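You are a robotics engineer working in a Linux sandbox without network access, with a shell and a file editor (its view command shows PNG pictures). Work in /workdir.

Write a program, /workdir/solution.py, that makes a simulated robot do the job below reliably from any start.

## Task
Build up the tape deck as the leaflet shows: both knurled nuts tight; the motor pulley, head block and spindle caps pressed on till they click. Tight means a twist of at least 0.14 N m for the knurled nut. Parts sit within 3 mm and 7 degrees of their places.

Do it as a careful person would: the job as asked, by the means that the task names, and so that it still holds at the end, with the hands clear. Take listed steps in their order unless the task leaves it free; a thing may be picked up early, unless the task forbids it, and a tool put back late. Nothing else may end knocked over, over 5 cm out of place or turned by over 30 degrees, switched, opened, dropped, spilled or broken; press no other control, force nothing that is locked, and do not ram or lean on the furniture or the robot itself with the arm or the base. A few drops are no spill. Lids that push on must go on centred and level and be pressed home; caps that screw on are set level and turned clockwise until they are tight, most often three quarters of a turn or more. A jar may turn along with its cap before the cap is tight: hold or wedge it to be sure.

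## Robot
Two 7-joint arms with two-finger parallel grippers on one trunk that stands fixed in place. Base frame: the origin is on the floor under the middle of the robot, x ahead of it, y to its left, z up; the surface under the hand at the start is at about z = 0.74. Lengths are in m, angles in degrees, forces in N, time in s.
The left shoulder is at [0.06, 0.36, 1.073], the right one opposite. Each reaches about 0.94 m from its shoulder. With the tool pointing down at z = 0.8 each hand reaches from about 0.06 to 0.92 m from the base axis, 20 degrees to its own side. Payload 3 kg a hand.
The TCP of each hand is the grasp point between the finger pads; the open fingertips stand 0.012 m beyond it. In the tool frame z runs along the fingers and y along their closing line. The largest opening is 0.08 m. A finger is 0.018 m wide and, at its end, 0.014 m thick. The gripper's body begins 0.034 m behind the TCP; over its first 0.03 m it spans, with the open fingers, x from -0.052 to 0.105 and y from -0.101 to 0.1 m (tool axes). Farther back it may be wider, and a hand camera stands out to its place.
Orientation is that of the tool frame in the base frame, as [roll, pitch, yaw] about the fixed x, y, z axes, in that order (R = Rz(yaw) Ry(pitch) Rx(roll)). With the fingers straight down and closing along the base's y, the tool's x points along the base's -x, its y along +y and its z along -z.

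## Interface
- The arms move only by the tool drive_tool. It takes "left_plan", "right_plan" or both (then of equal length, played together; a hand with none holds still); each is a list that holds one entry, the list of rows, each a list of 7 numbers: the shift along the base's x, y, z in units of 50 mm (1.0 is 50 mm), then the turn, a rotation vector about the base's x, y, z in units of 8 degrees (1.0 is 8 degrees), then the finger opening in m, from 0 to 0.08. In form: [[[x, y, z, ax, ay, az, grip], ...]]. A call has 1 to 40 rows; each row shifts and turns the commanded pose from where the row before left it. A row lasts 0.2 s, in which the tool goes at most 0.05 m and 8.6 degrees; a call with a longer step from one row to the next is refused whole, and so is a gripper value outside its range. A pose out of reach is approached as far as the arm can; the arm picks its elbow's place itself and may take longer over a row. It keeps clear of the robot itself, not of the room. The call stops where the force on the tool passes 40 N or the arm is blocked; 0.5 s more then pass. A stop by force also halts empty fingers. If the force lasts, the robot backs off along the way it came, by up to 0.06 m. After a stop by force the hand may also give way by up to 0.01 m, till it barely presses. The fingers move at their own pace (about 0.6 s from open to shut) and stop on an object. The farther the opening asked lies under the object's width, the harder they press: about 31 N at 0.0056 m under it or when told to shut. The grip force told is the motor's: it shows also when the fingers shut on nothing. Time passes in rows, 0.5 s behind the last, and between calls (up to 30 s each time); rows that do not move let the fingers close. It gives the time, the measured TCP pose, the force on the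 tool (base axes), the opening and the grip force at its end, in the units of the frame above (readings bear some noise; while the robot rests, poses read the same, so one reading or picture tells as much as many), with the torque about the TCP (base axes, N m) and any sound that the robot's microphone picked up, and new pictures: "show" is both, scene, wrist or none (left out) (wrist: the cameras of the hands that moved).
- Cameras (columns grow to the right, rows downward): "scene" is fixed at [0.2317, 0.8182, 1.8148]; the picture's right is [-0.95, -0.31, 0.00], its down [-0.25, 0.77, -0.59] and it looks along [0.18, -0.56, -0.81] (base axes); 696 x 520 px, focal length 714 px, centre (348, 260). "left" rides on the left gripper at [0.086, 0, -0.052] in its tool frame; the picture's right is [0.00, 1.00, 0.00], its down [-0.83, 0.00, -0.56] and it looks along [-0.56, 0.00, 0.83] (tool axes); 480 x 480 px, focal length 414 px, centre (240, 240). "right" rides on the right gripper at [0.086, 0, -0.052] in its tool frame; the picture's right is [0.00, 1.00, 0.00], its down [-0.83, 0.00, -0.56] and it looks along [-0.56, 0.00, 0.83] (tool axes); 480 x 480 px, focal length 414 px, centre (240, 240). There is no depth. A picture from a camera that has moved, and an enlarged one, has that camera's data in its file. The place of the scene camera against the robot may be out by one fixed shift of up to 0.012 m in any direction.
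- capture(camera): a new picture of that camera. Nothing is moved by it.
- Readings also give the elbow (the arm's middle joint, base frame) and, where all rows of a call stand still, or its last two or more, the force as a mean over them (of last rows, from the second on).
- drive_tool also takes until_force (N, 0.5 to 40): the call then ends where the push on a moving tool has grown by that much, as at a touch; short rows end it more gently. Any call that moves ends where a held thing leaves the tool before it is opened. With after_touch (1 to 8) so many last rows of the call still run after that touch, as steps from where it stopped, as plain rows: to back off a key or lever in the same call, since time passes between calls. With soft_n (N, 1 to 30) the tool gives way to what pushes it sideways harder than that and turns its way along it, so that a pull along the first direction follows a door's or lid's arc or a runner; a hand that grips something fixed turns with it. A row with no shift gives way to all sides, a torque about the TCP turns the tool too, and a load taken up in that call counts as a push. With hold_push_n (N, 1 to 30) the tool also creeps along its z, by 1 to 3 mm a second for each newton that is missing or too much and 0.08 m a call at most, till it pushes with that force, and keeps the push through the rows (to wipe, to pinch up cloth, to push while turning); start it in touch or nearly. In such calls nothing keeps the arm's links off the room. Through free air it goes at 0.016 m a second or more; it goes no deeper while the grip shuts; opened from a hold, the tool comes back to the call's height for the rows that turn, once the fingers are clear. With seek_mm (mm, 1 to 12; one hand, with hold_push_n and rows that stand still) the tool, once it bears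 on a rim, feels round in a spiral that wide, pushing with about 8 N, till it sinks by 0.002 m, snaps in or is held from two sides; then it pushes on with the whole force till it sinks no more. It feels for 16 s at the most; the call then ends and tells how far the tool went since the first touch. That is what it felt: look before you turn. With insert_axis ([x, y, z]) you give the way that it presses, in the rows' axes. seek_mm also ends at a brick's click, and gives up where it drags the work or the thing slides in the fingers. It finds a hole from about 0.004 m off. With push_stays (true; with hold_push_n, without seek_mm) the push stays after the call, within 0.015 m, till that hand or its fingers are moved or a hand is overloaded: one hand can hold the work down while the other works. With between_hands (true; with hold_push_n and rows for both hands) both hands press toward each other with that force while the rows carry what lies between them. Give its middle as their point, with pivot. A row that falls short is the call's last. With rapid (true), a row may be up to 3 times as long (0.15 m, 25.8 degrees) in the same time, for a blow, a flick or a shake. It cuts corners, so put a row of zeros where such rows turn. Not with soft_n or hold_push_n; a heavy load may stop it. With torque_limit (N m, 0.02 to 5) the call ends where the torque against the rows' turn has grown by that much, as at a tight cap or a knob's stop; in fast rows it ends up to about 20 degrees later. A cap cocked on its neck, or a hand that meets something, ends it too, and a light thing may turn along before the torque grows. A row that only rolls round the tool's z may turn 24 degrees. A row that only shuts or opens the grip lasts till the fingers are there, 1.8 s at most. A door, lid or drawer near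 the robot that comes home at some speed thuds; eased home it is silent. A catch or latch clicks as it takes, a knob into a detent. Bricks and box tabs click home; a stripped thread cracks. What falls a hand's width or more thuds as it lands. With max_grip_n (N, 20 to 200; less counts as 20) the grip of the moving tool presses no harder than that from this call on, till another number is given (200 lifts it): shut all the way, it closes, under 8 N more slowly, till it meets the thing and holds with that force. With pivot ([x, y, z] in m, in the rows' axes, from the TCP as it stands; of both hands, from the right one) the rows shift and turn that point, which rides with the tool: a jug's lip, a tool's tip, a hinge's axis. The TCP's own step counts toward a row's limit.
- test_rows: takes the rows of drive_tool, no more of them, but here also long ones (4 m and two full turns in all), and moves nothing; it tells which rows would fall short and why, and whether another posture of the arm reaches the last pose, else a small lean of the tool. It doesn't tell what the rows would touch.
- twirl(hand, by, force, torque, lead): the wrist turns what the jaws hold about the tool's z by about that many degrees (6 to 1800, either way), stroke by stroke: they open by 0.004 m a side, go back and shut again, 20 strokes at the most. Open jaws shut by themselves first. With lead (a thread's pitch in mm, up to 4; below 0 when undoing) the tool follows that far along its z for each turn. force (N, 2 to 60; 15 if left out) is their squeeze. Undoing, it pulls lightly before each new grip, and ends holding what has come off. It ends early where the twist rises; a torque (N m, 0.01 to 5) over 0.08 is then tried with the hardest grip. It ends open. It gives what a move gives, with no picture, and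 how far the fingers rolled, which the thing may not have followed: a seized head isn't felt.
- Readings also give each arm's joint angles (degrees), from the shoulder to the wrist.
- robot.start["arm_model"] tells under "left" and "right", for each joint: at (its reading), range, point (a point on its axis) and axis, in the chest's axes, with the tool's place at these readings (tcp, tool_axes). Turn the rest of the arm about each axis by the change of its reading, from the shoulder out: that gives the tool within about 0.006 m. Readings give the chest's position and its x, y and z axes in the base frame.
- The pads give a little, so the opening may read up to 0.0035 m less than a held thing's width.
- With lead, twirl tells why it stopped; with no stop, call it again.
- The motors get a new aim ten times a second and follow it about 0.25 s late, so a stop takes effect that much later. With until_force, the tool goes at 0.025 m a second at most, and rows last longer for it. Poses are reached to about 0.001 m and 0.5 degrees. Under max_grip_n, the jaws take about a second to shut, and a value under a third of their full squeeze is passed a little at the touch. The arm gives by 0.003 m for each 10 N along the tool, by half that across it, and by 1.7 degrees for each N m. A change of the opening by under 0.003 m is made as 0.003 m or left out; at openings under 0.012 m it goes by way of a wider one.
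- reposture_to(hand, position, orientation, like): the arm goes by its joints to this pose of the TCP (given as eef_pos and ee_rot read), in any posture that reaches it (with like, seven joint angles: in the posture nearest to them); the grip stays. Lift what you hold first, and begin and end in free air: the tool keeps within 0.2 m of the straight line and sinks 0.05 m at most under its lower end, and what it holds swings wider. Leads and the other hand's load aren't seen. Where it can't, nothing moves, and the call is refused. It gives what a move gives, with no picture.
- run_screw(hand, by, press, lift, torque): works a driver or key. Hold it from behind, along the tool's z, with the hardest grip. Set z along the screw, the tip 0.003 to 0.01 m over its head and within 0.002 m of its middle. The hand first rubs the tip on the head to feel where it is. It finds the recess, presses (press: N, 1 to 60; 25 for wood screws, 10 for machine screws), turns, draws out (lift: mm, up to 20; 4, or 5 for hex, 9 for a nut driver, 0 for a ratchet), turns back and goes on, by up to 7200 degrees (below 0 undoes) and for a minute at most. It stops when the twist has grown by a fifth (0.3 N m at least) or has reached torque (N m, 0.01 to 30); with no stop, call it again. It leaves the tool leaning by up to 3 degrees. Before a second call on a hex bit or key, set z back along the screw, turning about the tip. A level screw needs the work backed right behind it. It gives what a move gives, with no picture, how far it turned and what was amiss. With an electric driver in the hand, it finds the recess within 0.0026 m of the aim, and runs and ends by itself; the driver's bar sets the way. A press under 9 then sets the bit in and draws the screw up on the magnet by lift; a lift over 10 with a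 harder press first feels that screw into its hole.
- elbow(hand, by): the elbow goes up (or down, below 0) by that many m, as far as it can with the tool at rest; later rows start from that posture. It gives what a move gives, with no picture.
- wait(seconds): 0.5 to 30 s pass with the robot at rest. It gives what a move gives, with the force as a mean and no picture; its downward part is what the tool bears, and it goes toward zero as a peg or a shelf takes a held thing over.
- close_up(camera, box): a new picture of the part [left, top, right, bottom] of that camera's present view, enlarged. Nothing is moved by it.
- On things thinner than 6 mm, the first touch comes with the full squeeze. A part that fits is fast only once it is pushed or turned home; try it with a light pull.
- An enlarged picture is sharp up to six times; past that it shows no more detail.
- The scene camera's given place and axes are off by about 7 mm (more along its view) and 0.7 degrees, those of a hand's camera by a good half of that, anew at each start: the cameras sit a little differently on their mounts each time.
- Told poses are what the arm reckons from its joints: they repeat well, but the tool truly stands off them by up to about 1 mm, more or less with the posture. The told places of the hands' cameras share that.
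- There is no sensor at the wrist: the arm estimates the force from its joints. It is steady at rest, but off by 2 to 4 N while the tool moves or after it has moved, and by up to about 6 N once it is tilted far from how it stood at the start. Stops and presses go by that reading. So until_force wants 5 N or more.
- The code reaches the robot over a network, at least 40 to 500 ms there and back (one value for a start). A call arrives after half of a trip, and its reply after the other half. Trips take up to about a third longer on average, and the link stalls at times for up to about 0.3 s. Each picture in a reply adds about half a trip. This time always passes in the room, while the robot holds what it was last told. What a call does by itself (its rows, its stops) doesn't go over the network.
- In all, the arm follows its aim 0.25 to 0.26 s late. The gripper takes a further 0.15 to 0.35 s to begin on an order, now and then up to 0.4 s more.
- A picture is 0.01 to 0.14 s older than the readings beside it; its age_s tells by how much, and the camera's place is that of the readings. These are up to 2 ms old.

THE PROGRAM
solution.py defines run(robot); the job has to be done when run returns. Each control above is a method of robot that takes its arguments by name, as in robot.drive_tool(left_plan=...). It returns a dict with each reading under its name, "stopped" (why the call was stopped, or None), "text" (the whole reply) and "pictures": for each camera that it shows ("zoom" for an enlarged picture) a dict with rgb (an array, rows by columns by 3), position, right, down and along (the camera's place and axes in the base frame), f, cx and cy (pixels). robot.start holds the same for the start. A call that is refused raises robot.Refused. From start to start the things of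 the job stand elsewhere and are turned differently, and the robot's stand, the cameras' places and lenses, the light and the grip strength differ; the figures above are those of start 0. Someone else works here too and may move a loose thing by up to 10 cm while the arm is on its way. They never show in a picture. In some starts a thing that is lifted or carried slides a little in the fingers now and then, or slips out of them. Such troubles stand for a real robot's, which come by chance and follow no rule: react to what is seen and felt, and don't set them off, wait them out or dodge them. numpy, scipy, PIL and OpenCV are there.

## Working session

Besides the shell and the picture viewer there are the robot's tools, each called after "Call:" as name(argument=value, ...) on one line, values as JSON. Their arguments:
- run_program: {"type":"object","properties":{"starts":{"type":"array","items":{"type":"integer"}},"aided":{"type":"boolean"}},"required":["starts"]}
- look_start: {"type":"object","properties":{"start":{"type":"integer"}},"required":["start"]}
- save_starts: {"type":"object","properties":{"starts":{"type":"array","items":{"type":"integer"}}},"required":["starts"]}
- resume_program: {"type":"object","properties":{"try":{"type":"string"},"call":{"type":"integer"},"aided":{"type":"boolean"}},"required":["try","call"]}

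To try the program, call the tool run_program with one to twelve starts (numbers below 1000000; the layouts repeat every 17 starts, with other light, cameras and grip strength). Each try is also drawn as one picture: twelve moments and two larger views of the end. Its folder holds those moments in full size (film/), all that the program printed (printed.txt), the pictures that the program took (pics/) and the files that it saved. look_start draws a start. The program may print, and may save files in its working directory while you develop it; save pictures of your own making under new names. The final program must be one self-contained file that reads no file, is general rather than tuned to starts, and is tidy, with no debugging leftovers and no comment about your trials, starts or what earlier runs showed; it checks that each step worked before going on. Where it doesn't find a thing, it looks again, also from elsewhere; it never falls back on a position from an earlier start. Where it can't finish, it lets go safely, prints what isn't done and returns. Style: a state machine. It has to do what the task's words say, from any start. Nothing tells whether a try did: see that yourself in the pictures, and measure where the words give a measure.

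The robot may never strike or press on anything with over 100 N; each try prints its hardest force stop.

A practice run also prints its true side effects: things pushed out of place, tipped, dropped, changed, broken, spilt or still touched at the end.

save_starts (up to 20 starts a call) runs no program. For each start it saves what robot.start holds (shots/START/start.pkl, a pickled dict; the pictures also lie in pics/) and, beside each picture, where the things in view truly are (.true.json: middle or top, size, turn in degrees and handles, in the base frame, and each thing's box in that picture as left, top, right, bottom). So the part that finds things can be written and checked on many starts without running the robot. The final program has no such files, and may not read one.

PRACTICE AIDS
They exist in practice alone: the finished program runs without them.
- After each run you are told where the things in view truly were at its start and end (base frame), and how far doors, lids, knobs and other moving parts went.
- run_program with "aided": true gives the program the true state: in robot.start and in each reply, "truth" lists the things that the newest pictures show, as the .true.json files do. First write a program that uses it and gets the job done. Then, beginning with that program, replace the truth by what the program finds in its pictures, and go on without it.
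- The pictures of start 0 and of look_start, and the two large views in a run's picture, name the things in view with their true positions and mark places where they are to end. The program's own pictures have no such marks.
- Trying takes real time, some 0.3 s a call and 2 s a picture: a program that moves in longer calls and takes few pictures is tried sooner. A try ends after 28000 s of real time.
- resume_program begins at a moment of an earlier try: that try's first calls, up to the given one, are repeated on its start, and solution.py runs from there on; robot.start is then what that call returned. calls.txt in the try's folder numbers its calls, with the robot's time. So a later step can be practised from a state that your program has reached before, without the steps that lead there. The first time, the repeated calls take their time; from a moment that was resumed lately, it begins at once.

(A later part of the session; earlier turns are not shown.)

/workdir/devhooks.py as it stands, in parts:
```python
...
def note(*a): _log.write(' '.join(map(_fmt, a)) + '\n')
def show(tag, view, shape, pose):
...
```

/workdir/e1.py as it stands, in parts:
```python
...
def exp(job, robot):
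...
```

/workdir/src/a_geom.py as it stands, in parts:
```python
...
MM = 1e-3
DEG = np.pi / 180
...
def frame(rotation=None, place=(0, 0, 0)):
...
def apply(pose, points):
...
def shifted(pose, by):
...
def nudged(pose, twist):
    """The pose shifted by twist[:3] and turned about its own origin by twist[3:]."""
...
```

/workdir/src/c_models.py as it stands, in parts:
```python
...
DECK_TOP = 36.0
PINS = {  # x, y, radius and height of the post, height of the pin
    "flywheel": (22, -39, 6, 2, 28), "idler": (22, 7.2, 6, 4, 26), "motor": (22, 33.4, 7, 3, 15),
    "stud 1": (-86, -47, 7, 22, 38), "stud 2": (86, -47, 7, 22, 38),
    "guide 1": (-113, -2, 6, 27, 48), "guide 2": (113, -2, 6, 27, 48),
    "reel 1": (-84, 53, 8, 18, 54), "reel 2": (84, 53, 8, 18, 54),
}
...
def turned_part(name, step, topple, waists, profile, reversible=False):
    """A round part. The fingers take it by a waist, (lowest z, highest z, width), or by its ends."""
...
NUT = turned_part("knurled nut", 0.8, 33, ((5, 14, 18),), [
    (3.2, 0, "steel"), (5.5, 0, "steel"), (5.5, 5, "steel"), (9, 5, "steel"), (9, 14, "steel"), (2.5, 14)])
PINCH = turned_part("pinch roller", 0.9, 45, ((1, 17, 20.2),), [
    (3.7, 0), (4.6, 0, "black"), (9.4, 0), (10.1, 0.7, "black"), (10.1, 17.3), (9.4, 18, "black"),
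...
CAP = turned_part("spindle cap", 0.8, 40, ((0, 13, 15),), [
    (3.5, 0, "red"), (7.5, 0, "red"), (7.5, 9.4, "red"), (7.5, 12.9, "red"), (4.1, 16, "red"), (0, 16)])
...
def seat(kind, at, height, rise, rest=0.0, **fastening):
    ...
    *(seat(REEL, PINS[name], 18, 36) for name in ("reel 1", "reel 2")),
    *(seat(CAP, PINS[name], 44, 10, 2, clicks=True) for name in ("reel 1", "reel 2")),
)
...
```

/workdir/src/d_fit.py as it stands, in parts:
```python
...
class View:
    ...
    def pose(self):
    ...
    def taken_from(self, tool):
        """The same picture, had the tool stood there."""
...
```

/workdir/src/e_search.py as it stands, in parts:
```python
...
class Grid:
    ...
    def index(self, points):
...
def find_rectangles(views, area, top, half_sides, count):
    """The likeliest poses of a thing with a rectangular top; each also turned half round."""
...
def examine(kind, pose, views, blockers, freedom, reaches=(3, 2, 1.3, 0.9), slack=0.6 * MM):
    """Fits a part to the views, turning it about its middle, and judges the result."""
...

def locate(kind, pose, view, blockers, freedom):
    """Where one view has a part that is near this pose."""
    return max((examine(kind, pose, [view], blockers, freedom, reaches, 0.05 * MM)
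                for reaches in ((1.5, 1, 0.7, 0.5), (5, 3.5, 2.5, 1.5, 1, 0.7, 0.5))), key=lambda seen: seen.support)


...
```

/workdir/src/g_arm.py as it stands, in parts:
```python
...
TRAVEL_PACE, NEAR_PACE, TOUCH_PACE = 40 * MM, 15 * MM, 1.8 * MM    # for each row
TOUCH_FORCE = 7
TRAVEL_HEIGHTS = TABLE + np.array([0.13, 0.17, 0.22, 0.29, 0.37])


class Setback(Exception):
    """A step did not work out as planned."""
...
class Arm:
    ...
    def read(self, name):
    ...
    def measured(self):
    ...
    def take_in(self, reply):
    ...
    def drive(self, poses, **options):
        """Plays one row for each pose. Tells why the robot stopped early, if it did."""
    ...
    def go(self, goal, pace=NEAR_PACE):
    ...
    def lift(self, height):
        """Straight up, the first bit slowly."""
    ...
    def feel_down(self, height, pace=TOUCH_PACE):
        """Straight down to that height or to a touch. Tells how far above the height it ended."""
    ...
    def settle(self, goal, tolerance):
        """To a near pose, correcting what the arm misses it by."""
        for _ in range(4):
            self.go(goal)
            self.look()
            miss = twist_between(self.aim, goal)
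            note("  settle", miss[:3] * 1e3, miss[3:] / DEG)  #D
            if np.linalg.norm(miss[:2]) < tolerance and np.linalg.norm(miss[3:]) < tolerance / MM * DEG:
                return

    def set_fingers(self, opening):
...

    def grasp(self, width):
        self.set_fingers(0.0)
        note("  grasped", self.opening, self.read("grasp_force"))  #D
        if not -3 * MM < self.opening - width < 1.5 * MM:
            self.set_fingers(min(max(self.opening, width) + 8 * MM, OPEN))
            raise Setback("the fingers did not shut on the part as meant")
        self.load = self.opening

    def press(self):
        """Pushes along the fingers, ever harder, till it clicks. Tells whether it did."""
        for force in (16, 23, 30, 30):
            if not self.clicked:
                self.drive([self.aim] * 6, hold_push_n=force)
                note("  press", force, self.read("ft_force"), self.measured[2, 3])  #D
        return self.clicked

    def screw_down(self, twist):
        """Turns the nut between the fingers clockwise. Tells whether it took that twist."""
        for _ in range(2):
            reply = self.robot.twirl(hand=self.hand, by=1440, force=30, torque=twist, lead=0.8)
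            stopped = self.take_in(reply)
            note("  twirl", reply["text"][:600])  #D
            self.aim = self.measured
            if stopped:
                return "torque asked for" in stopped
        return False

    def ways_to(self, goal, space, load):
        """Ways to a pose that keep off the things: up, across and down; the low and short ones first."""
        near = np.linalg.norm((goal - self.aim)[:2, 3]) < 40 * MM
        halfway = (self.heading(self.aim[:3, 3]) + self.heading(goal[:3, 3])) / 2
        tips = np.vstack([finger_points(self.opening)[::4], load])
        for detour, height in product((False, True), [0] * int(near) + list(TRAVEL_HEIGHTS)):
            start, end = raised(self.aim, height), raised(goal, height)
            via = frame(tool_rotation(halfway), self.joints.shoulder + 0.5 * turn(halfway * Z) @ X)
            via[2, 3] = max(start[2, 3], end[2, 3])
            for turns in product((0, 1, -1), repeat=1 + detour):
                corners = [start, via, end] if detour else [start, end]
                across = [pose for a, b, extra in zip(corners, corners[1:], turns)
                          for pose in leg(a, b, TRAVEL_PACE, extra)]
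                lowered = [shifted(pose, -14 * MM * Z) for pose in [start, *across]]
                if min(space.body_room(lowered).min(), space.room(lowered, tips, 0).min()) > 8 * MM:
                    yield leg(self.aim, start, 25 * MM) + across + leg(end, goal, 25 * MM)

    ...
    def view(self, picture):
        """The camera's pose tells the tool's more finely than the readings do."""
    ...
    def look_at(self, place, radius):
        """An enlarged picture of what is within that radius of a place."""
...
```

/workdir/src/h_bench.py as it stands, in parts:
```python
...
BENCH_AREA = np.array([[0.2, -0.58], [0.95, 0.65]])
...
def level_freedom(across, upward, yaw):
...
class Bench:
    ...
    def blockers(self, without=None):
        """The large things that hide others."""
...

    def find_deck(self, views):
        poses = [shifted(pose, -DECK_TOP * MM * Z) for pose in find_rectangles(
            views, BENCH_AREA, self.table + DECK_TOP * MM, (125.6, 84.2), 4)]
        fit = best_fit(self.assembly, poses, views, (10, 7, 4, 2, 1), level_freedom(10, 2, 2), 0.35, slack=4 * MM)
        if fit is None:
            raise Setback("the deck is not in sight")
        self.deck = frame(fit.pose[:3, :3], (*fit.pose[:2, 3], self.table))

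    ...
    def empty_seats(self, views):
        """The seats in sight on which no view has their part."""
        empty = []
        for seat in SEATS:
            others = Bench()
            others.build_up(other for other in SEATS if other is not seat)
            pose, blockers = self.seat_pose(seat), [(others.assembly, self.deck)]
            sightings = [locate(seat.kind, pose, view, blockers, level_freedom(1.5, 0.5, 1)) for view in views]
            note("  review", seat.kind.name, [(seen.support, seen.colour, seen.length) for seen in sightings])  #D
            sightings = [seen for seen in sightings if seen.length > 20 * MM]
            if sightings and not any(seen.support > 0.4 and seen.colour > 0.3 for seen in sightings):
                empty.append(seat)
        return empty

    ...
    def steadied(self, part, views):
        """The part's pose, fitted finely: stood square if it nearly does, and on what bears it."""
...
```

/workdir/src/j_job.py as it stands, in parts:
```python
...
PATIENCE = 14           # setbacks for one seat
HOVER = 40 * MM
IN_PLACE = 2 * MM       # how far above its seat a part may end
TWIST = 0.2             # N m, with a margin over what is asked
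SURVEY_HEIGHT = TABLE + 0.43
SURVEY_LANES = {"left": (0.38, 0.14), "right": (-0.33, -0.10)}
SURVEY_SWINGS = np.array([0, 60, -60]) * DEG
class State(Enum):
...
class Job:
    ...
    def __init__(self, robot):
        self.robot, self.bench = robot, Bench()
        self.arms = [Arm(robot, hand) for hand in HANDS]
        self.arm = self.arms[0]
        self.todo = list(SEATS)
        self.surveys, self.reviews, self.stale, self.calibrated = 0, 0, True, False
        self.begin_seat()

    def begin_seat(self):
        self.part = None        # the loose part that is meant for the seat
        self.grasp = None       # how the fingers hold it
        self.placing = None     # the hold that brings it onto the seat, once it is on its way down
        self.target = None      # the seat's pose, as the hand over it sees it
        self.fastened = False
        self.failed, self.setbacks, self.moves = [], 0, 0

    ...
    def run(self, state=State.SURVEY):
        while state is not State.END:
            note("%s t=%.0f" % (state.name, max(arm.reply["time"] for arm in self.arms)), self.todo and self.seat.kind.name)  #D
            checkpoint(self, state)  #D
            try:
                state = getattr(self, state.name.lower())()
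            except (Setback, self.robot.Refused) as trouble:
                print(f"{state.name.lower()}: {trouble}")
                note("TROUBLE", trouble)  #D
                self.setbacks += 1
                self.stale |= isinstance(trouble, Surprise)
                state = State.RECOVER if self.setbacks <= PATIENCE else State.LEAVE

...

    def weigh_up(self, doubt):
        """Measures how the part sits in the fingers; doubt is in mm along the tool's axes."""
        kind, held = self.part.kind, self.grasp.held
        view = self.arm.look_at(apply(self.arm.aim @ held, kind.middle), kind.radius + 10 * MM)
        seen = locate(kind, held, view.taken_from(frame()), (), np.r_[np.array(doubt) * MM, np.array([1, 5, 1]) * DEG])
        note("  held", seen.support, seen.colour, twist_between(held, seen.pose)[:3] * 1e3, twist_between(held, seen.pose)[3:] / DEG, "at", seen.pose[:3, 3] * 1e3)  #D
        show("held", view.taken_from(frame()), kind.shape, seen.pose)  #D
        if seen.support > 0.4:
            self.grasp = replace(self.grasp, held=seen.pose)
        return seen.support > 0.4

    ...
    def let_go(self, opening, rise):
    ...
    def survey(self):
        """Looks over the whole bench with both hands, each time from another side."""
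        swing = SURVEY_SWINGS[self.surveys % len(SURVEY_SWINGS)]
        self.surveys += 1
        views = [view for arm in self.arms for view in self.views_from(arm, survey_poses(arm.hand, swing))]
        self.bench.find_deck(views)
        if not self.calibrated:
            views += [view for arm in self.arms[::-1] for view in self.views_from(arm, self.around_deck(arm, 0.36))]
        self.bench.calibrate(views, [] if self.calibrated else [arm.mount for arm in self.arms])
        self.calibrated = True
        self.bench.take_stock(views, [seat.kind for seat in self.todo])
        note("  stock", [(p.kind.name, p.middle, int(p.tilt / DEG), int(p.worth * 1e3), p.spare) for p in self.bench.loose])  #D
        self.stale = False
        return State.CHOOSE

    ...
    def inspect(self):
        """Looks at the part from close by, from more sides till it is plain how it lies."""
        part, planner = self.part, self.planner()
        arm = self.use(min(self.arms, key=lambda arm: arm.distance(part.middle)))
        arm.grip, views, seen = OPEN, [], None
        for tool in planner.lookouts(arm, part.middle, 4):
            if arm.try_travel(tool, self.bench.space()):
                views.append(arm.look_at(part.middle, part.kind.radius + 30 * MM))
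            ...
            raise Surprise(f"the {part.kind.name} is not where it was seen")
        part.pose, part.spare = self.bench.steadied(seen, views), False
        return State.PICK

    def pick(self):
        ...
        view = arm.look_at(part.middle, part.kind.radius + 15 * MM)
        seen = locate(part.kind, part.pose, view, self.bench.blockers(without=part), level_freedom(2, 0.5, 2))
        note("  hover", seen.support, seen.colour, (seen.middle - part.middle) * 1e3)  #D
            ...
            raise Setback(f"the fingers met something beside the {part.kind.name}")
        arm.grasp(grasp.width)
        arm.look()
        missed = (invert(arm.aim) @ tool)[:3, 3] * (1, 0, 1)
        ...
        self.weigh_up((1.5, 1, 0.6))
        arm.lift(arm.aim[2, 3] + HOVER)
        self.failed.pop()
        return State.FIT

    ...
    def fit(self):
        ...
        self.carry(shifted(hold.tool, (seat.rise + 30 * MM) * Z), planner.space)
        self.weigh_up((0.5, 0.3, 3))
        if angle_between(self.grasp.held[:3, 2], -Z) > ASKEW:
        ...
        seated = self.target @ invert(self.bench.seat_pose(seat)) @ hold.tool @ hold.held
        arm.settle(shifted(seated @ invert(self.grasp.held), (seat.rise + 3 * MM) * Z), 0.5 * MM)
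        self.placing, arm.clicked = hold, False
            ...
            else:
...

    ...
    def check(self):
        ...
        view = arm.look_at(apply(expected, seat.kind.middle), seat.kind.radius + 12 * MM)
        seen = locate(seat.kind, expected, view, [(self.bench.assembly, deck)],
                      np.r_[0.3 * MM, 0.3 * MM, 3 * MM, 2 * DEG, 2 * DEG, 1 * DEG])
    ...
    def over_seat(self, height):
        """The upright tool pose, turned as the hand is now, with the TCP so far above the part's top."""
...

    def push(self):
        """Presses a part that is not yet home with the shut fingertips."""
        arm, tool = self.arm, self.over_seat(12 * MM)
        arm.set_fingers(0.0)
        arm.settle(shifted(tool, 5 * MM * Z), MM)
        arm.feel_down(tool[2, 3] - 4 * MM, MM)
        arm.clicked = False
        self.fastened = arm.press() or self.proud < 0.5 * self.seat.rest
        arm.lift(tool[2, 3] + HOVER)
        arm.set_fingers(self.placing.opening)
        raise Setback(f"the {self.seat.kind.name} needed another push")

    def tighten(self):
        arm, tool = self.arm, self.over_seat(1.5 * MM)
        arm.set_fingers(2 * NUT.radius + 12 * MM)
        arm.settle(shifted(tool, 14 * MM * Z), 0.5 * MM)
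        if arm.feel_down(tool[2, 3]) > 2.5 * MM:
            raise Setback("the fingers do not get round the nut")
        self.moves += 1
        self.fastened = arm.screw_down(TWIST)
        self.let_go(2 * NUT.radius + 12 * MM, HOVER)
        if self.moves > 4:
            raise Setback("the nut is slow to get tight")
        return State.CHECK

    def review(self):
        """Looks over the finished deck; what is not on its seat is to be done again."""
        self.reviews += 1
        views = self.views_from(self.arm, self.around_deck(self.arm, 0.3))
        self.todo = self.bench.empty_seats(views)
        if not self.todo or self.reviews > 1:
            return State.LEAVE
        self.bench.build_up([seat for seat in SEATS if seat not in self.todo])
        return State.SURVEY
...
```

```bash
cd /workdir; cut -c1-420 runs/021_start39/log.txt | grep -v "^  reply"
```

```text
  settle [ 0.1   -0.077 -0.17 ] [-0.019  0.202 -0.024]
start (0.815 -46) [673.1  84.  823.1] (45.1 43.2 -23.6 97.4 23 44.1 -12)
twirl 0 (0.814 -49) [673.   84.3 822. ] {'time': 351.6, 'fingers rolled': 360.0, 'strokes': 3}
w: [0.3312, 0.314, 1.2499]
right_eef_pos: [0.3799, -0.5783, 1.1395]
right_ee_rot: [-179.9, -0.3, -179.8]
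right_ft_force: [0.5, 0.4, -0.4]
right_mean force: [0.26, 0.4, -0.42]
right_ft_torque: [-0.21, 0.22, 0.12]
right_grip_width: 0.0233
right_grasp_force: 0.0
right_joint angles: [-140.1, 61.0, 128.3, 134.9, -43.5, 92.7, 5.9]
right_elbow: [-0.0909, -0.571, 1.2711]
chest position: [0.0002, -0.0, 1.073]
chest axes: [[1.0, 0.0, 0.0], [0.0, 1.0, 0.0], [0.0, 0.0, 1.0]]
fingers rolled: 360.0
strokes: 3
twirl 1 (0.813 -51) [673.   84.2 821.2] {'time': 379.7, 'fingers rolled': 360.0, 'strokes': 3}
twirl 2 (0.812 -52) [673.4  84.  820.7] {'time': 407.8, 'fingers rolled': 360.0, 'strokes': 3}
twirl 3 (0.812 -53) [673.1  84.  819.5] {'time': 435.9, 'fingers rolled': 360.0, 'strokes': 3}
twirl 4 (0.811 -52) [673.6  83.8 819. ] {'time': 464.0, 'fingers rolled': 360.0, 'strokes': 3}
twirl 5 (0.81 -53) [673.1  84.1 818.7] {'time': 492.0, 'fingers rolled': 360.0, 'strokes': 3}
twirl 6 (0.81 -68) [673.4  83.9 818.8] {'stopped': 'the twist at the wrist rose to the torque asked for', 'time': 505.1, 'fingers rolled': 2.0, 'strokes': 2}
free0 -0.089(0.008)
free 0.06 (turned 12 stopped in row 5 (leftthe torque grew by the amount asked; the commanded pose is n -0.12)
free 0.1 (turned 8 stopped in row 3 (leftthe torque grew by the amount asked; the commanded pose is n -0.11)
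free 0.15 (turned 40 None -0.21)
free after cw -0.214(0.011)
grip 20 17 lim 0.1 (turned 6 stopped in row 4 (leftthe torque grew by the amount asked; the commanded pose is n -0.07) (0.81 -68) -0.023(0.026) 817.9 None
grip 20 19.6 lim 0.2 (turned 40 None -0.03) (0.81 -69) -0.077(0.015) 817.8 None
grip 20 20.2 lim 0.3 (turned 40 None -0.02) (0.81 -69) -0.040(0.008) 818.1 None
grip 200 40.7 lim 0.2 (turned 15 stopped in row 9 (leftthe torque grew by the amount asked; the commanded pose is n -0.17) (0.81 -70) -0.078(0.020) 818.3 None
grip 200 41 lim 0.3 (turned 10 stopped in row 6 (leftthe torque grew by the amount asked; the commanded pose is n -0.16) (0.81 -70) -0.052(0.020) 818.6 None
grip 200 40.8 lim 0.45 (turned 40 None 0.06) (0.81 -81) -0.098(0.049) 818.5 None
grip 200 40.6 lim 0.7 (turned 40 None -0.14) (0.81 -83) -0.237(0.058) 819.1 None
before (819.1 818.6 (-1.5 -0.3 0.6))
pushed (819.1 819.1 (-5.9 2.4 15.6)) chest axes: [[1.0, 0.0, 0.0006], [0.0, 1.0, 0.0], [-0.0006, 0.0, 1.0]]
pushed (816.7 816.7 (-9.5 1.4 22.3)) chest axes: [[1.0, 0.0, 0.0008], [0.0, 1.0, 0.0], [-0.0008, 0.0, 1.0]]
waited (816.6 816.7 (-9.4 1.6 22.2))
opened (816.6 816.7 (0.3 -1.7 -0.8))
lifted (815 815 (-0.5 -0.6 0.8))
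```

```bash
cd /workdir
python - <<'E'
s=open('/workdir/src/g_arm.py').read()
i=s.index("    def press(self):"); j=s.index("    def ways_to(")
s=s[:i]+'''    def press(self):
        """Pushes along the fingers, ever harder, till it clicks, and eases off. Tells whether it clicked."""
        for force in (16, 23, 30):
            if not self.clicked:
                self.drive([self.aim] * 6, hold_push_n=force)
                note("  press", force, self.read("ft_force"), self.measured[2, 3])  #D
        if not self.clicked:
            self.drive([shifted(self.aim, -2 * MM * Z)] * 3)
        self.drive([self.aim] * 4, hold_push_n=2)
        note("  eased", self.read("ft_force"), self.measured[2, 3])  #D
        return self.clicked

    def twirl(self, angle):
        """Runs the nut between the fingers down by that many degrees, or till its twist rises."""
        while angle > 6:
            reply = self.robot.twirl(hand=self.hand, by=min(angle, 1800), force=NUT_SQUEEZE, torque=NUT_TWIST,
                                     lead=NUT_PITCH / MM)
            stopped, self.aim = self.take_in(reply), self.measured
            note("  twirl", angle, reply.get("fingers rolled"), reply.get("strokes"), self.aim[:3, 3] * 1e3)  #D
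            if stopped and "twist" not in stopped:
                raise Setback(f"the nut does not turn: {stopped}")
            angle = 0 if stopped else angle - max(abs(reply["fingers rolled"]), 90)

    def wring(self, width):
        """Turns the nut on till it slips in the fingers, whose squeeze thus sets the twist."""
        self.go(nudged(self.aim, np.r_[0, 0, 0, 25 * DEG * Z]))
        self.grasp(width, NUT_SQUEEZE)
        self.load = None
        self.drive([nudged(self.aim, np.r_[0, 0, 0, -angle * DEG * Z]) for angle in range(2, 51, 2)],
                   torque_limit=2.5 * NUT_TWIST)
        note("  wrung", self.read("grasp_force"), self.read("ft_torque"))  #D

'''+s[j:]
s=s.replace('''    def grasp(self, width):
        self.set_fingers(0.0)
''','''    def grasp(self, width, squeeze=200):
        self.grip = 0.0
        self.drive([self.aim], max_grip_n=squeeze)
''')
s=s.replace('''TOUCH_FORCE = 7
''','''TOUCH_FORCE = 7
NUT_TWIST = 0.2         # N m, with a margin over what is asked
NUT_SQUEEZE = 30        # N; the nut slips in the fingers at about 0.009 N m for each N
''')
s=s.replace('''        for _ in range(4):
            self.go(goal)''','''        for _ in range(3):
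            self.go(goal)''')
open('/workdir/src/g_arm.py','w').write(s)

s=open('/workdir/src/c_models.py').read()
s=s.replace('''PINCH = turned_part(''','''NUT_PITCH = 0.8 * MM
PINCH = turned_part(''')
s=s.replace('''seat(CAP, PINS[name], 44, 10, 2, clicks=True)''','''seat(CAP, PINS[name], 44, 10, 1.5, clicks=True)''')
open('/workdir/src/c_models.py','w').write(s)

s=open('/workdir/src/e_search.py').read()
s=s.replace('''def locate(kind, pose, view, blockers, freedom):
    """Where one view has a part that is near this pose."""
    return max((examine(kind, pose, [view], blockers, freedom, reaches, 0.05 * MM)''','''def locate(kind, pose, views, blockers, freedom):
    """Where views from one posture of the arm have a part that is near this pose."""
    return max((examine(kind, pose, views, blockers, freedom, reaches, 0.08 * MM)''')
open('/workdir/src/e_search.py','w').write(s)
s=open('/workdir/src/h_bench.py').read()
s=s.replace("locate(seat.kind, pose, view, blockers","locate(seat.kind, pose, [view], blockers")
s=s.replace('''    def find_deck(self, views):
        poses = [shifted(pose, -DECK_TOP * MM * Z) for pose in find_rectangles(
            views, BENCH_AREA, self.table + DECK_TOP * MM, (125.6, 84.2), 4)]
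''','''    def find_deck(self, views):
        poses = [shifted(pose, -DECK_TOP * MM * Z) for pose in find_rectangles(
            views, BENCH_AREA, self.table + DECK_TOP * MM, (125.6, 84.2), 4)] + [self.deck] * (self.deck is not None)
''')
open('/workdir/src/h_bench.py','w').write(s)

s=open('/workdir/src/j_job.py').read()
s=s.replace('''IN_PLACE = 2 * MM       # how far above its seat a part may end
TWIST = 0.2             # N m, with a margin over what is asked
''','''IN_PLACE = 2.4 * MM     # how far above its seat a part may end
''')
s=s.replace('''        self.surveys, self.reviews, self.stale, self.calibrated = 0, 0, True, False
''','''        self.stale, self.calibrated, self.reviewed = True, False, False
        self.searches = 0       # surveys since a part was last found
''')
s=s.replace('''        swing = SURVEY_SWINGS[self.surveys % len(SURVEY_SWINGS)]
        self.surveys += 1
''','''        swing = SURVEY_SWINGS[self.searches % len(SURVEY_SWINGS)]
        self.searches += 1
''')
s=s.replace('''        part.pose, part.spare = self.bench.steadied(seen, views), False
''','''        part.pose, part.spare, self.searches = self.bench.steadied(seen, views), False, 0
''')
s=s.replace('''        self.reviews += 1
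''','')
s=s.replace('''        if not self.todo or self.reviews > 1:
            return State.LEAVE
''','''        if not self.todo or self.reviewed:
            return State.LEAVE
        self.reviewed = True
''')
s=s.replace('''    def weigh_up(self, doubt):
        """Measures how the part sits in the fingers; doubt is in mm along the tool's axes."""
''','''    def weigh_up(self):
        """Measures how the part sits in the fingers, in which it may have slid."""
''')
s=s.replace("view.taken_from(frame()), (), np.r_[np.array(doubt) * MM, np.array([1, 5, 1]) * DEG])","[view.taken_from(frame())], (), HELD_FREEDOM)")
s=s.replace("self.weigh_up((0.5, 0.3, 3))","self.weigh_up()")
s=s.replace('''HOVER = 40 * MM
''','''HOVER = 40 * MM
HELD_FREEDOM = np.r_[np.array([0.4, 1, 3]) * MM, np.array([1, 4, 1]) * DEG]
''')
s=s.replace("seen = locate(part.kind, part.pose, view, self.bench.blockers(without=part), level_freedom(2, 0.5, 2))","blockers = self.bench.blockers(without=part)\n        seen = locate(part.kind, part.pose, [view], blockers, level_freedom(2, 0.5, 2))")
i=s.index("        arm.grasp(grasp.width)\n"); j=s.index("        arm.lift(arm.aim[2, 3] + HOVER)\n        self.failed.pop()")
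s=s[:i]+'''        views = [view, arm.look_at(seen.middle, part.kind.radius + 10 * MM)]
        closer = locate(part.kind, seen.pose, views, blockers, level_freedom(2, 2, 2))
        note("  bottom", closer.support, closer.colour, (closer.middle - seen.middle) * 1e3)  #D
        show("bottom", views[1], part.kind.shape, closer.pose)  #D
        missed = arm.aim[:3, :3].T @ (closer.middle - apply(arm.aim @ grasp.held, part.kind.middle))
        arm.grasp(grasp.width)
        self.grasp = replace(grasp, held=shifted(grasp.held, missed * (1, 0, 1)))
'''+s[j:]
s=s.replace("locate(seat.kind, expected, view, [","locate(seat.kind, expected, [view], [")
s=s.replace("(seat.rise + 3 * MM) * Z), 0.5 * MM)","(seat.rise + 3 * MM) * Z), 0.65 * MM)")
i=s.index("    def push(self):"); j=s.index("    def review(self):")
s=s[:i]+'''    def push(self):
        """Presses a part that is not yet home with the shut fingertips."""
        self.tries += 1
        if self.tries > 3:
            return State.LEAVE
        arm, tool = self.arm, self.over_seat(12 * MM)
        arm.set_fingers(0.0)
        arm.settle(shifted(tool, 5 * MM * Z), MM)
        arm.feel_down(tool[2, 3] - 4 * MM, MM)
        arm.clicked = False
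        self.fastened = arm.press() or self.fastened or self.tries > 1
        arm.lift(tool[2, 3] + HOVER)
        arm.set_fingers(self.placing.opening)
        return State.CHECK

    def tighten(self):
        """Runs the nut down, with a turn to spare, and wrings it tight."""
        self.tries += 1
        if self.tries > 4:
            return State.LEAVE
        arm, tool, opening = self.arm, self.over_seat(1.5 * MM), 2 * NUT.radius + 12 * MM
        arm.set_fingers(opening)
        arm.settle(shifted(tool, 14 * MM * Z), 0.65 * MM)
        if arm.feel_down(tool[2, 3]) > 2.5 * MM:
            raise Setback("the fingers do not get round the nut")
        arm.grip = opening
        arm.twirl(360 * (self.proud / NUT_PITCH + 2))
        arm.wring(2 * NUT.radius)
        self.fastened = True
        self.let_go(opening, HOVER)
        return State.CHECK

'''+s[j:]
s=s.replace("self.failed, self.setbacks, self.moves = [], 0, 0","self.failed, self.setbacks, self.moves, self.tries = [], 0, 0, 0")
s=s.replace('''            note("%s t=%.0f" % (state.name, max(arm.reply["time"] for arm in self.arms)), self.todo and self.seat.kind.name)  #D''','''            note("%s t=%.0f" % (state.name, max(arm.reply["time"] for arm in self.arms)), self.todo and self.seat.kind.name, self.arm.hand, np.array(self.arm.read("joint angles"), int))  #D''')
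open('/workdir/src/j_job.py','w').write(s)
E
grep -n "proud" src/j_job.py | head -30; python build.py dev; rm -rf runs/0{02,03,04,10,11,12}*/pics runs/019* runs/020*
```

```text
243:            proud = arm.feel_down(home - 1.5 * MM) - 1.5 * MM
244:            note("  proud", proud * 1e3, "xy", (arm.measured - seated @ invert(self.grasp.held))[:2, 3] * 1e3)  #D
245:            if proud < seat.rest + IN_PLACE:
271:        self.proud = seen.pose[2, 3] - self.target[2, 3]
277:        if seat.screws and not (self.fastened and self.proud < IN_PLACE):
279:        if seat.clicks and not self.fastened or self.proud > IN_PLACE:
291:        return frame(tool_rotation(yaw), self.target[:3, 3] + (self.proud + self.seat.kind.height + height) * Z)
319:        arm.twirl(360 * (self.proud / NUT_PITCH + 2))
2356 lines
```

```bash
cd /workdir && ls && wc -l src/*.py solution.py && cat build.py && cat resume.txt 2>/dev/null; df -h . | tail -1
```

```text
__pycache__
a.txt
b.txt
build.py
data
dev.py
devhooks.py
dims.py
e1.py
ex.py
ex2.py
mkexp.py
mont.py
pics
pl.sh
resume.txt
runs
shots
solution.py
src
start0
t1.py
t10.py
t11.py
t12.py
t13.py
t14.py
t15.py
t16.py
t17.py
t18.py
t19.py
t2.py
t20.py
t21.py
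t22.py
t23.py
t24.py
t25.py
t26.py
t27.py
t28.py
t3.py
t4.py
t5.py
t6.py
t7.py
t8.py
t9.py
truths.py
v
    99 src/a_geom.py
   194 src/b_shape.py
   244 src/c_models.py
   217 src/d_fit.py
   286 src/e_search.py
    79 src/f_space.py
   356 src/g_arm.py
   232 src/h_bench.py
   229 src/i_plan.py
   365 src/j_job.py
  2356 solution.py
  4657 total
import glob,sys,re
dev=len(sys.argv)>1
text='\n\n\n'.join(open(f).read().strip('\n') for f in sorted(glob.glob('/workdir/src/*.py')))+'\n'
if dev: text=text.replace('def run(robot):','def _run(robot):')+'\n\n'+open('/workdir/devhooks.py').read()
else: text=''.join(l for l in text.splitlines(True) if not l.rstrip().endswith('#D'))
compile(text,'solution.py','exec'); open('/workdir/solution.py','w').write(text); print(len(text.splitlines()),'lines')
/workdir/runs/018_start39/ck/0266_TIGHTEN.pkl
/dev/vda        252G  2.5G   79G   3% /
```

```bash
cd /workdir && cat src/j_job.py
```

```text
# ---------------------------------------------------------------- the job

PATIENCE = 14           # setbacks for one seat
HOVER = 40 * MM
HELD_FREEDOM = np.r_[np.array([0.4, 1, 3]) * MM, np.array([1, 4, 1]) * DEG]
IN_PLACE = 2.4 * MM     # how far above its seat a part may end
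SURVEY_HEIGHT = TABLE + 0.43
SURVEY_LANES = {"left": (0.38, 0.14), "right": (-0.33, -0.10)}
SURVEY_SWINGS = np.array([0, 60, -60]) * DEG


class State(Enum):
    SURVEY = auto()
    CHOOSE = auto()
    INSPECT = auto()
    PICK = auto()
    SET_DOWN = auto()
    FIT = auto()
    PRESS = auto()
    RELEASE = auto()
    CHECK = auto()
    PUSH = auto()
    TIGHTEN = auto()
    REVIEW = auto()
    RECOVER = auto()
    LEAVE = auto()
    END = auto()


def camera_at(place, yaw, lean):
    """The tool pose that brings the camera to a place."""
    rotation = tool_rotation(yaw, lean)
    return frame(rotation, place - rotation @ CAMERA[:3, 3])


def survey_poses(hand, swing):
    outer, inner = SURVEY_LANES[hand]
    return [camera_at(np.array([x, y, SURVEY_HEIGHT]), swing, lean * DEG)
            for x, y, lean in ((0.4, outer, 34), (0.56, outer, 17), (0.56, inner, 17), (0.4, inner, 34))]


class Job:
    """The state machine. Each state is the method of its name, which returns the next state."""

    def __init__(self, robot):
        self.robot, self.bench = robot, Bench()
        self.arms = [Arm(robot, hand) for hand in HANDS]
        self.todo = list(SEATS)
        self.stale, self.calibrated, self.reviewed = True, False, False
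        self.searches = 0       # surveys since a part was last found
        self.begin_seat()

    def begin_seat(self):
        self.part = None        # the loose part that is meant for the seat
        self.grasp = None       # how the fingers hold it
        self.placing = None     # the hold that brings it onto the seat, once it is on its way down
        self.target = None      # the seat's pose, as the hand over it sees it
        self.fastened = False
        self.failed, self.setbacks, self.moves, self.tries = [], 0, 0, 0

    @property
    def seat(self):
        return self.todo[0]

    def run(self, state=State.SURVEY):
        while state is not State.END:
            note("%s t=%.0f" % (state.name, max(arm.reply["time"] for arm in self.arms)), self.todo and self.seat.kind.name, self.arm.hand, np.array(self.arm.read("joint angles"), int))  #D
            checkpoint(self, state)  #D
            try:
                state = getattr(self, state.name.lower())()
            except (Setback, self.robot.Refused) as trouble:
                print(f"{state.name.lower()}: {trouble}")
                note("TROUBLE", trouble)  #D
                self.setbacks += 1
                self.stale |= isinstance(trouble, Surprise)
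                state = State.RECOVER if self.setbacks <= PATIENCE else State.LEAVE

    # Helpers

    def use(self, arm):
        """Gets the other arm out of the way of this one."""
        for other in self.arms:
            if other is not arm:
                other.park(self.bench.space())
        self.arm = arm
        return arm

    def planner(self):
        return Planner(self.bench, self.arms, self.part, self.seat, self.failed)

    def views_from(self, arm, tools):
        """Sharp views from those of the poses that the arm gets to."""
        self.use(arm)
        arm.grip, space, views = OPEN, self.bench.space(), []
        for tool in tools:
            if np.isfinite(arm.joints.strain(tool, space)) and arm.try_travel(tool, space):
                views.append(arm.look_sharply())
        return views

    def around_deck(self, arm, distance):
        """Tool poses from which the camera sees the whole deck from several sides."""
        middle = apply(self.bench.deck, DECK_TOP * MM * Z)
        rotations = [tool_rotation(arm.heading(middle) + swing * DEG) for swing in (-65, 0, 65)]
        return [frame(rotation, middle - rotation @ apply(CAMERA, distance * Z)) for rotation in rotations]

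    def carry(self, goal, space):
        self.arm.travel(goal, space, apply(self.grasp.held, self.part.kind.points[::3]))

    def weigh_up(self):
        """Measures how the part sits in the fingers, in which it may have slid."""
        kind, held = self.part.kind, self.grasp.held
        view = self.arm.look_at(apply(self.arm.aim @ held, kind.middle), kind.radius + 10 * MM)
        seen = locate(kind, held, [view.taken_from(frame())], (), HELD_FREEDOM)
        note("  held", seen.support, seen.colour, twist_between(held, seen.pose)[:3] * 1e3, twist_between(held, seen.pose)[3:] / DEG, "at", seen.pose[:3, 3] * 1e3)  #D
        show("held", view.taken_from(frame()), kind.shape, seen.pose)  #D
        if seen.support > 0.4:
            self.grasp = replace(self.grasp, held=seen.pose)
        return seen.support > 0.4

    def sight_seat(self, blockers=()):
        """Finds the deck and with it the seat anew, free of the errors of the arm's posture."""
        view = self.arm.look()
        deck = self.bench.deck_in(view, blockers)
        self.target = deck @ frame(None, self.seat.place)
        return deck

    def let_go(self, opening, rise):
        self.arm.set_fingers(opening)
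        self.grasp = None
        self.arm.lift(self.arm.aim[2, 3] + rise)

    # States

    def survey(self):
        """Looks over the whole bench with both hands, each time from another side."""
        swing = SURVEY_SWINGS[self.searches % len(SURVEY_SWINGS)]
        self.searches += 1
        views = [view for arm in self.arms for view in self.views_from(arm, survey_poses(arm.hand, swing))]
        self.bench.find_deck(views)
        if not self.calibrated:
            views += [view for arm in self.arms[::-1] for view in self.views_from(arm, self.around_deck(arm, 0.36))]
        self.bench.calibrate(views, [] if self.calibrated else [arm.mount for arm in self.arms])
        self.calibrated = True
        self.bench.take_stock(views, [seat.kind for seat in self.todo])
        note("  stock", [(p.kind.name, p.middle, int(p.tilt / DEG), int(p.worth * 1e3), p.spare) for p in self.bench.loose])  #D
        self.stale = False
        return State.CHOOSE

    def choose(self):
        if not self.todo:
            return State.REVIEW
        place = self.bench.seat_pose(self.seat)[:3, 3]
        self.part = min((part for part in self.bench.loose if part.kind is self.seat.kind),
                        key=lambda part: (part.spare, np.linalg.norm(part.middle - place)), default=None)
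        if self.part is None:
            raise Surprise(f"no {self.seat.kind.name} is in sight")
        return State.INSPECT

    def inspect(self):
        """Looks at the part from close by, from more sides till it is plain how it lies."""
        part, planner = self.part, self.planner()
        arm = self.use(min(self.arms, key=lambda arm: arm.distance(part.middle)))
        arm.grip, views, seen = OPEN, [], None
        for tool in planner.lookouts(arm, part.middle, 4):
            if arm.try_travel(tool, self.bench.space()):
                views.append(arm.look_at(part.middle, part.kind.radius + 30 * MM))
            if len(views) > 1:
                seen, plain = self.bench.look_closer(part, views)
                if plain:
                    break
        if seen is None or seen.kind is not part.kind:
            self.bench.blanks.append(part)
            raise Surprise(f"the {part.kind.name} is not where it was seen")
        part.pose, part.spare, self.searches = self.bench.steadied(seen, views), False, 0
        return State.PICK

    def pick(self):
        part, planner = self.part, self.planner()
        grasp = planner.pick()
        note("  grasp", grasp.arm.hand, "lean", np.arcsin(grasp.tool[2, 0]) / DEG, "yaw", split_rotation(grasp.tool[:3, :3])[1] / DEG, "w", grasp.width, grasp.opening, "held", grasp.held[:3, 3] * 1e3, "v", grasp.value)  #D
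        arm = self.use(grasp.arm)
        arm.grip = grasp.opening
        self.failed.append(grasp.tool)
        arm.travel(shifted(grasp.tool, HOVER * Z), self.bench.space())
        view = arm.look_at(part.middle, part.kind.radius + 15 * MM)
        blockers = self.bench.blockers(without=part)
        seen = locate(part.kind, part.pose, [view], blockers, level_freedom(2, 0.5, 2))
        note("  hover", seen.support, seen.colour, (seen.middle - part.middle) * 1e3)  #D
        show("hover", view, part.kind.shape, seen.pose)  #D
        if seen.support < 0.45 or seen.colour < 0.4:
            raise Setback(f"the {part.kind.name} has moved")
        tool = seen.pose @ invert(part.pose) @ grasp.tool
        arm.go(shifted(tool, HOVER * Z))
        if arm.feel_down(tool[2, 3], 4 * MM) > 2.5 * MM:
            raise Setback(f"the fingers met something beside the {part.kind.name}")
        views = [view, arm.look_at(seen.middle, part.kind.radius + 10 * MM)]
        closer = locate(part.kind, seen.pose, views, blockers, level_freedom(2, 2, 2))
        note("  bottom", closer.support, closer.colour, (closer.middle - seen.middle) * 1e3)  #D
        show("bottom", views[1], part.kind.shape, closer.pose)  #D
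        missed = arm.aim[:3, :3].T @ (closer.middle - apply(arm.aim @ grasp.held, part.kind.middle))
        arm.grasp(grasp.width)
        self.grasp = replace(grasp, held=shifted(grasp.held, missed * (1, 0, 1)))
        arm.lift(arm.aim[2, 3] + HOVER)
        self.failed.pop()
        return State.FIT

    def set_down(self):
        """Puts the part down where and how it can be taken better."""
        planner, arm = self.planner(), self.arm
        hold = planner.rest(self.grasp) or replace(self.grasp, tool=shifted(self.grasp.tool, MM * Z))
        note("  rest", "lean", np.arcsin(hold.tool[2, 0]) / DEG, "yaw", split_rotation(hold.tool[:3, :3])[1] / DEG, hold.tool[:3, 3], "tilt", tilt_of(hold.tool @ hold.held) / DEG)  #D
        self.failed.append(hold.tool)
        self.carry(shifted(hold.tool, 20 * MM * Z), planner.space)
        arm.settle(shifted(hold.tool, 20 * MM * Z), 1.5 * MM)
        if arm.feel_down(hold.tool[2, 3] - 0.5 * MM) > 7 * MM:
            raise Surprise("something lies where the part was to be set down")
        self.failed.pop()
        self.part.pose = arm.aim @ self.grasp.held
        self.let_go(hold.opening, HOVER)
        self.moves += 1
        if self.moves > 3:
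            raise Setback(f"the {self.part.kind.name} is hard to stand up")
        return State.SURVEY if self.stale else State.INSPECT

    def fit(self):
        """Brings the part over its seat and lowers it onto its pins, feeling for them if it catches."""
        planner, arm, seat = self.planner(), self.arm, self.seat
        hold = planner.fit(self.grasp)
        if hold is None:
            return State.SET_DOWN
        self.failed.append(hold.tool)
        self.carry(shifted(hold.tool, (seat.rise + 30 * MM) * Z), planner.space)
        self.weigh_up()
        if angle_between(self.grasp.held[:3, 2], -Z) > ASKEW:
            return State.SET_DOWN
        self.sight_seat([(seat.kind.shape, arm.aim @ self.grasp.held)])
        seated = self.target @ invert(self.bench.seat_pose(seat)) @ hold.tool @ hold.held
        arm.settle(shifted(seated @ invert(self.grasp.held), (seat.rise + 3 * MM) * Z), 0.65 * MM)
        self.placing, arm.clicked = hold, False
        for attempt in range(4):
            home = (seated @ invert(self.grasp.held))[2, 3]
            proud = arm.feel_down(home - 1.5 * MM) - 1.5 * MM
            note("  proud", proud * 1e3, "xy", (arm.measured - seated @ invert(self.grasp.held))[:2, 3] * 1e3)  #D
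            if proud < seat.rest + IN_PLACE:
                self.failed.pop()
                return State.PRESS if seat.clicks else State.RELEASE
            if attempt % 2:
                self.weigh_up()
            else:
                arm.drive([arm.aim] * 2, hold_push_n=6, seek_mm=3)
        raise Setback(f"the {seat.kind.name} does not go onto its seat")

    def press(self):
        self.fastened = self.arm.press()
        return State.RELEASE

    def release(self):
        self.let_go(self.placing.opening, HOVER + 10 * MM)
        return State.CHECK

    def check(self):
        """Sees whether the part is on its seat, and how far down."""
        arm, seat = self.arm, self.seat
        expected = self.bench.seat_pose(seat) @ frame(None, (0, 0, 0 if self.fastened else seat.rest))
        deck = self.sight_seat([(seat.kind.shape, expected)])
        expected = deck @ invert(self.bench.deck) @ expected
        view = arm.look_at(apply(expected, seat.kind.middle), seat.kind.radius + 12 * MM)
        seen = locate(seat.kind, expected, [view], [(self.bench.assembly, deck)],
                      np.r_[0.3 * MM, 0.3 * MM, 3 * MM, 2 * DEG, 2 * DEG, 1 * DEG])
        self.proud = seen.pose[2, 3] - self.target[2, 3]
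        note("  check", seen.support, seen.colour, twist_between(self.target, seen.pose)[:3] * 1e3, tilt_of(seen.pose) / DEG)  #D
        show("check", view, seat.kind.shape, seen.pose)  #D
        if seen.support < 0.45 or seen.colour < 0.4:
            self.placing, self.fastened = None, False
            raise Surprise(f"the {seat.kind.name} is not on its seat")
        if seat.screws and not (self.fastened and self.proud < IN_PLACE):
            return State.TIGHTEN
        if seat.clicks and not self.fastened or self.proud > IN_PLACE:
            return State.PUSH
        if self.part in self.bench.loose:
            self.bench.loose.remove(self.part)
        self.todo.pop(0)
        self.bench.build_up([seat for seat in SEATS if seat not in self.todo])
        self.begin_seat()
        return State.SURVEY if self.stale and self.todo else State.CHOOSE

    def over_seat(self, height):
        """The upright tool pose, turned as the hand is now, with the TCP so far above the part's top."""
        yaw = split_rotation(self.arm.aim[:3, :3])[1]
        return frame(tool_rotation(yaw), self.target[:3, 3] + (self.proud + self.seat.kind.height + height) * Z)

    def push(self):
        """Presses a part that is not yet home with the shut fingertips."""
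        self.tries += 1
        if self.tries > 3:
            return State.LEAVE
        arm, tool = self.arm, self.over_seat(12 * MM)
        arm.set_fingers(0.0)
        arm.settle(shifted(tool, 5 * MM * Z), MM)
        arm.feel_down(tool[2, 3] - 4 * MM, MM)
        arm.clicked = False
        self.fastened = arm.press() or self.fastened or self.tries > 1
        arm.lift(tool[2, 3] + HOVER)
        arm.set_fingers(self.placing.opening)
        return State.CHECK

    def tighten(self):
        """Runs the nut down, with a turn to spare, and wrings it tight."""
        self.tries += 1
        if self.tries > 4:
            return State.LEAVE
        arm, tool, opening = self.arm, self.over_seat(1.5 * MM), 2 * NUT.radius + 12 * MM
        arm.set_fingers(opening)
        arm.settle(shifted(tool, 14 * MM * Z), 0.65 * MM)
        if arm.feel_down(tool[2, 3]) > 2.5 * MM:
            raise Setback("the fingers do not get round the nut")
        arm.grip = opening
        arm.twirl(360 * (self.proud / NUT_PITCH + 2))
        arm.wring(2 * NUT.radius)
        self.fastened = True
        self.let_go(opening, HOVER)
        return State.CHECK

    def review(self):
        """Looks over the finished deck; what is not on its seat is to be done again."""
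        views = self.views_from(self.arm, self.around_deck(self.arm, 0.3))
        self.todo = self.bench.empty_seats(views)
        if not self.todo or self.reviewed:
            return State.LEAVE
        self.reviewed = True
        self.bench.build_up([seat for seat in SEATS if seat not in self.todo])
        return State.SURVEY

    def recover(self):
        """Gets the hand clear and goes on from what is known."""
        arm = self.arm
        if arm.load is None:
            self.grasp = None
            arm.set_fingers(min(max(arm.grip, arm.opening + 6 * MM), OPEN))
        if self.placing is not None and arm.load is None:
            arm.lift(self.placing.tool[2, 3] + HOVER + 10 * MM)
            return State.CHECK
        self.placing = None
        arm.lift(TRAVEL_HEIGHTS[0])
        if arm.load is not None:
            return State.SET_DOWN if self.stale or self.setbacks % 3 == 0 else State.FIT
        return State.SURVEY if self.stale or self.part is None else State.INSPECT

    def leave(self):
        """Lets go of whatever is held, takes the hands away and tells what is not done."""
        steps = [self.set_down] * (self.arm.load is not None) + [
            partial(arm.park, self.bench.space()) for arm in self.arms]
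        for step in steps:
            try:
                step()
            except (Setback, self.robot.Refused) as trouble:
                print(f"leave: {trouble}")
        print("Not done: " + ", ".join(seat.kind.name for seat in self.todo) if self.todo
              else "The tape deck is built up.")
        return State.END


def run(robot):
    Job(robot).run()
```

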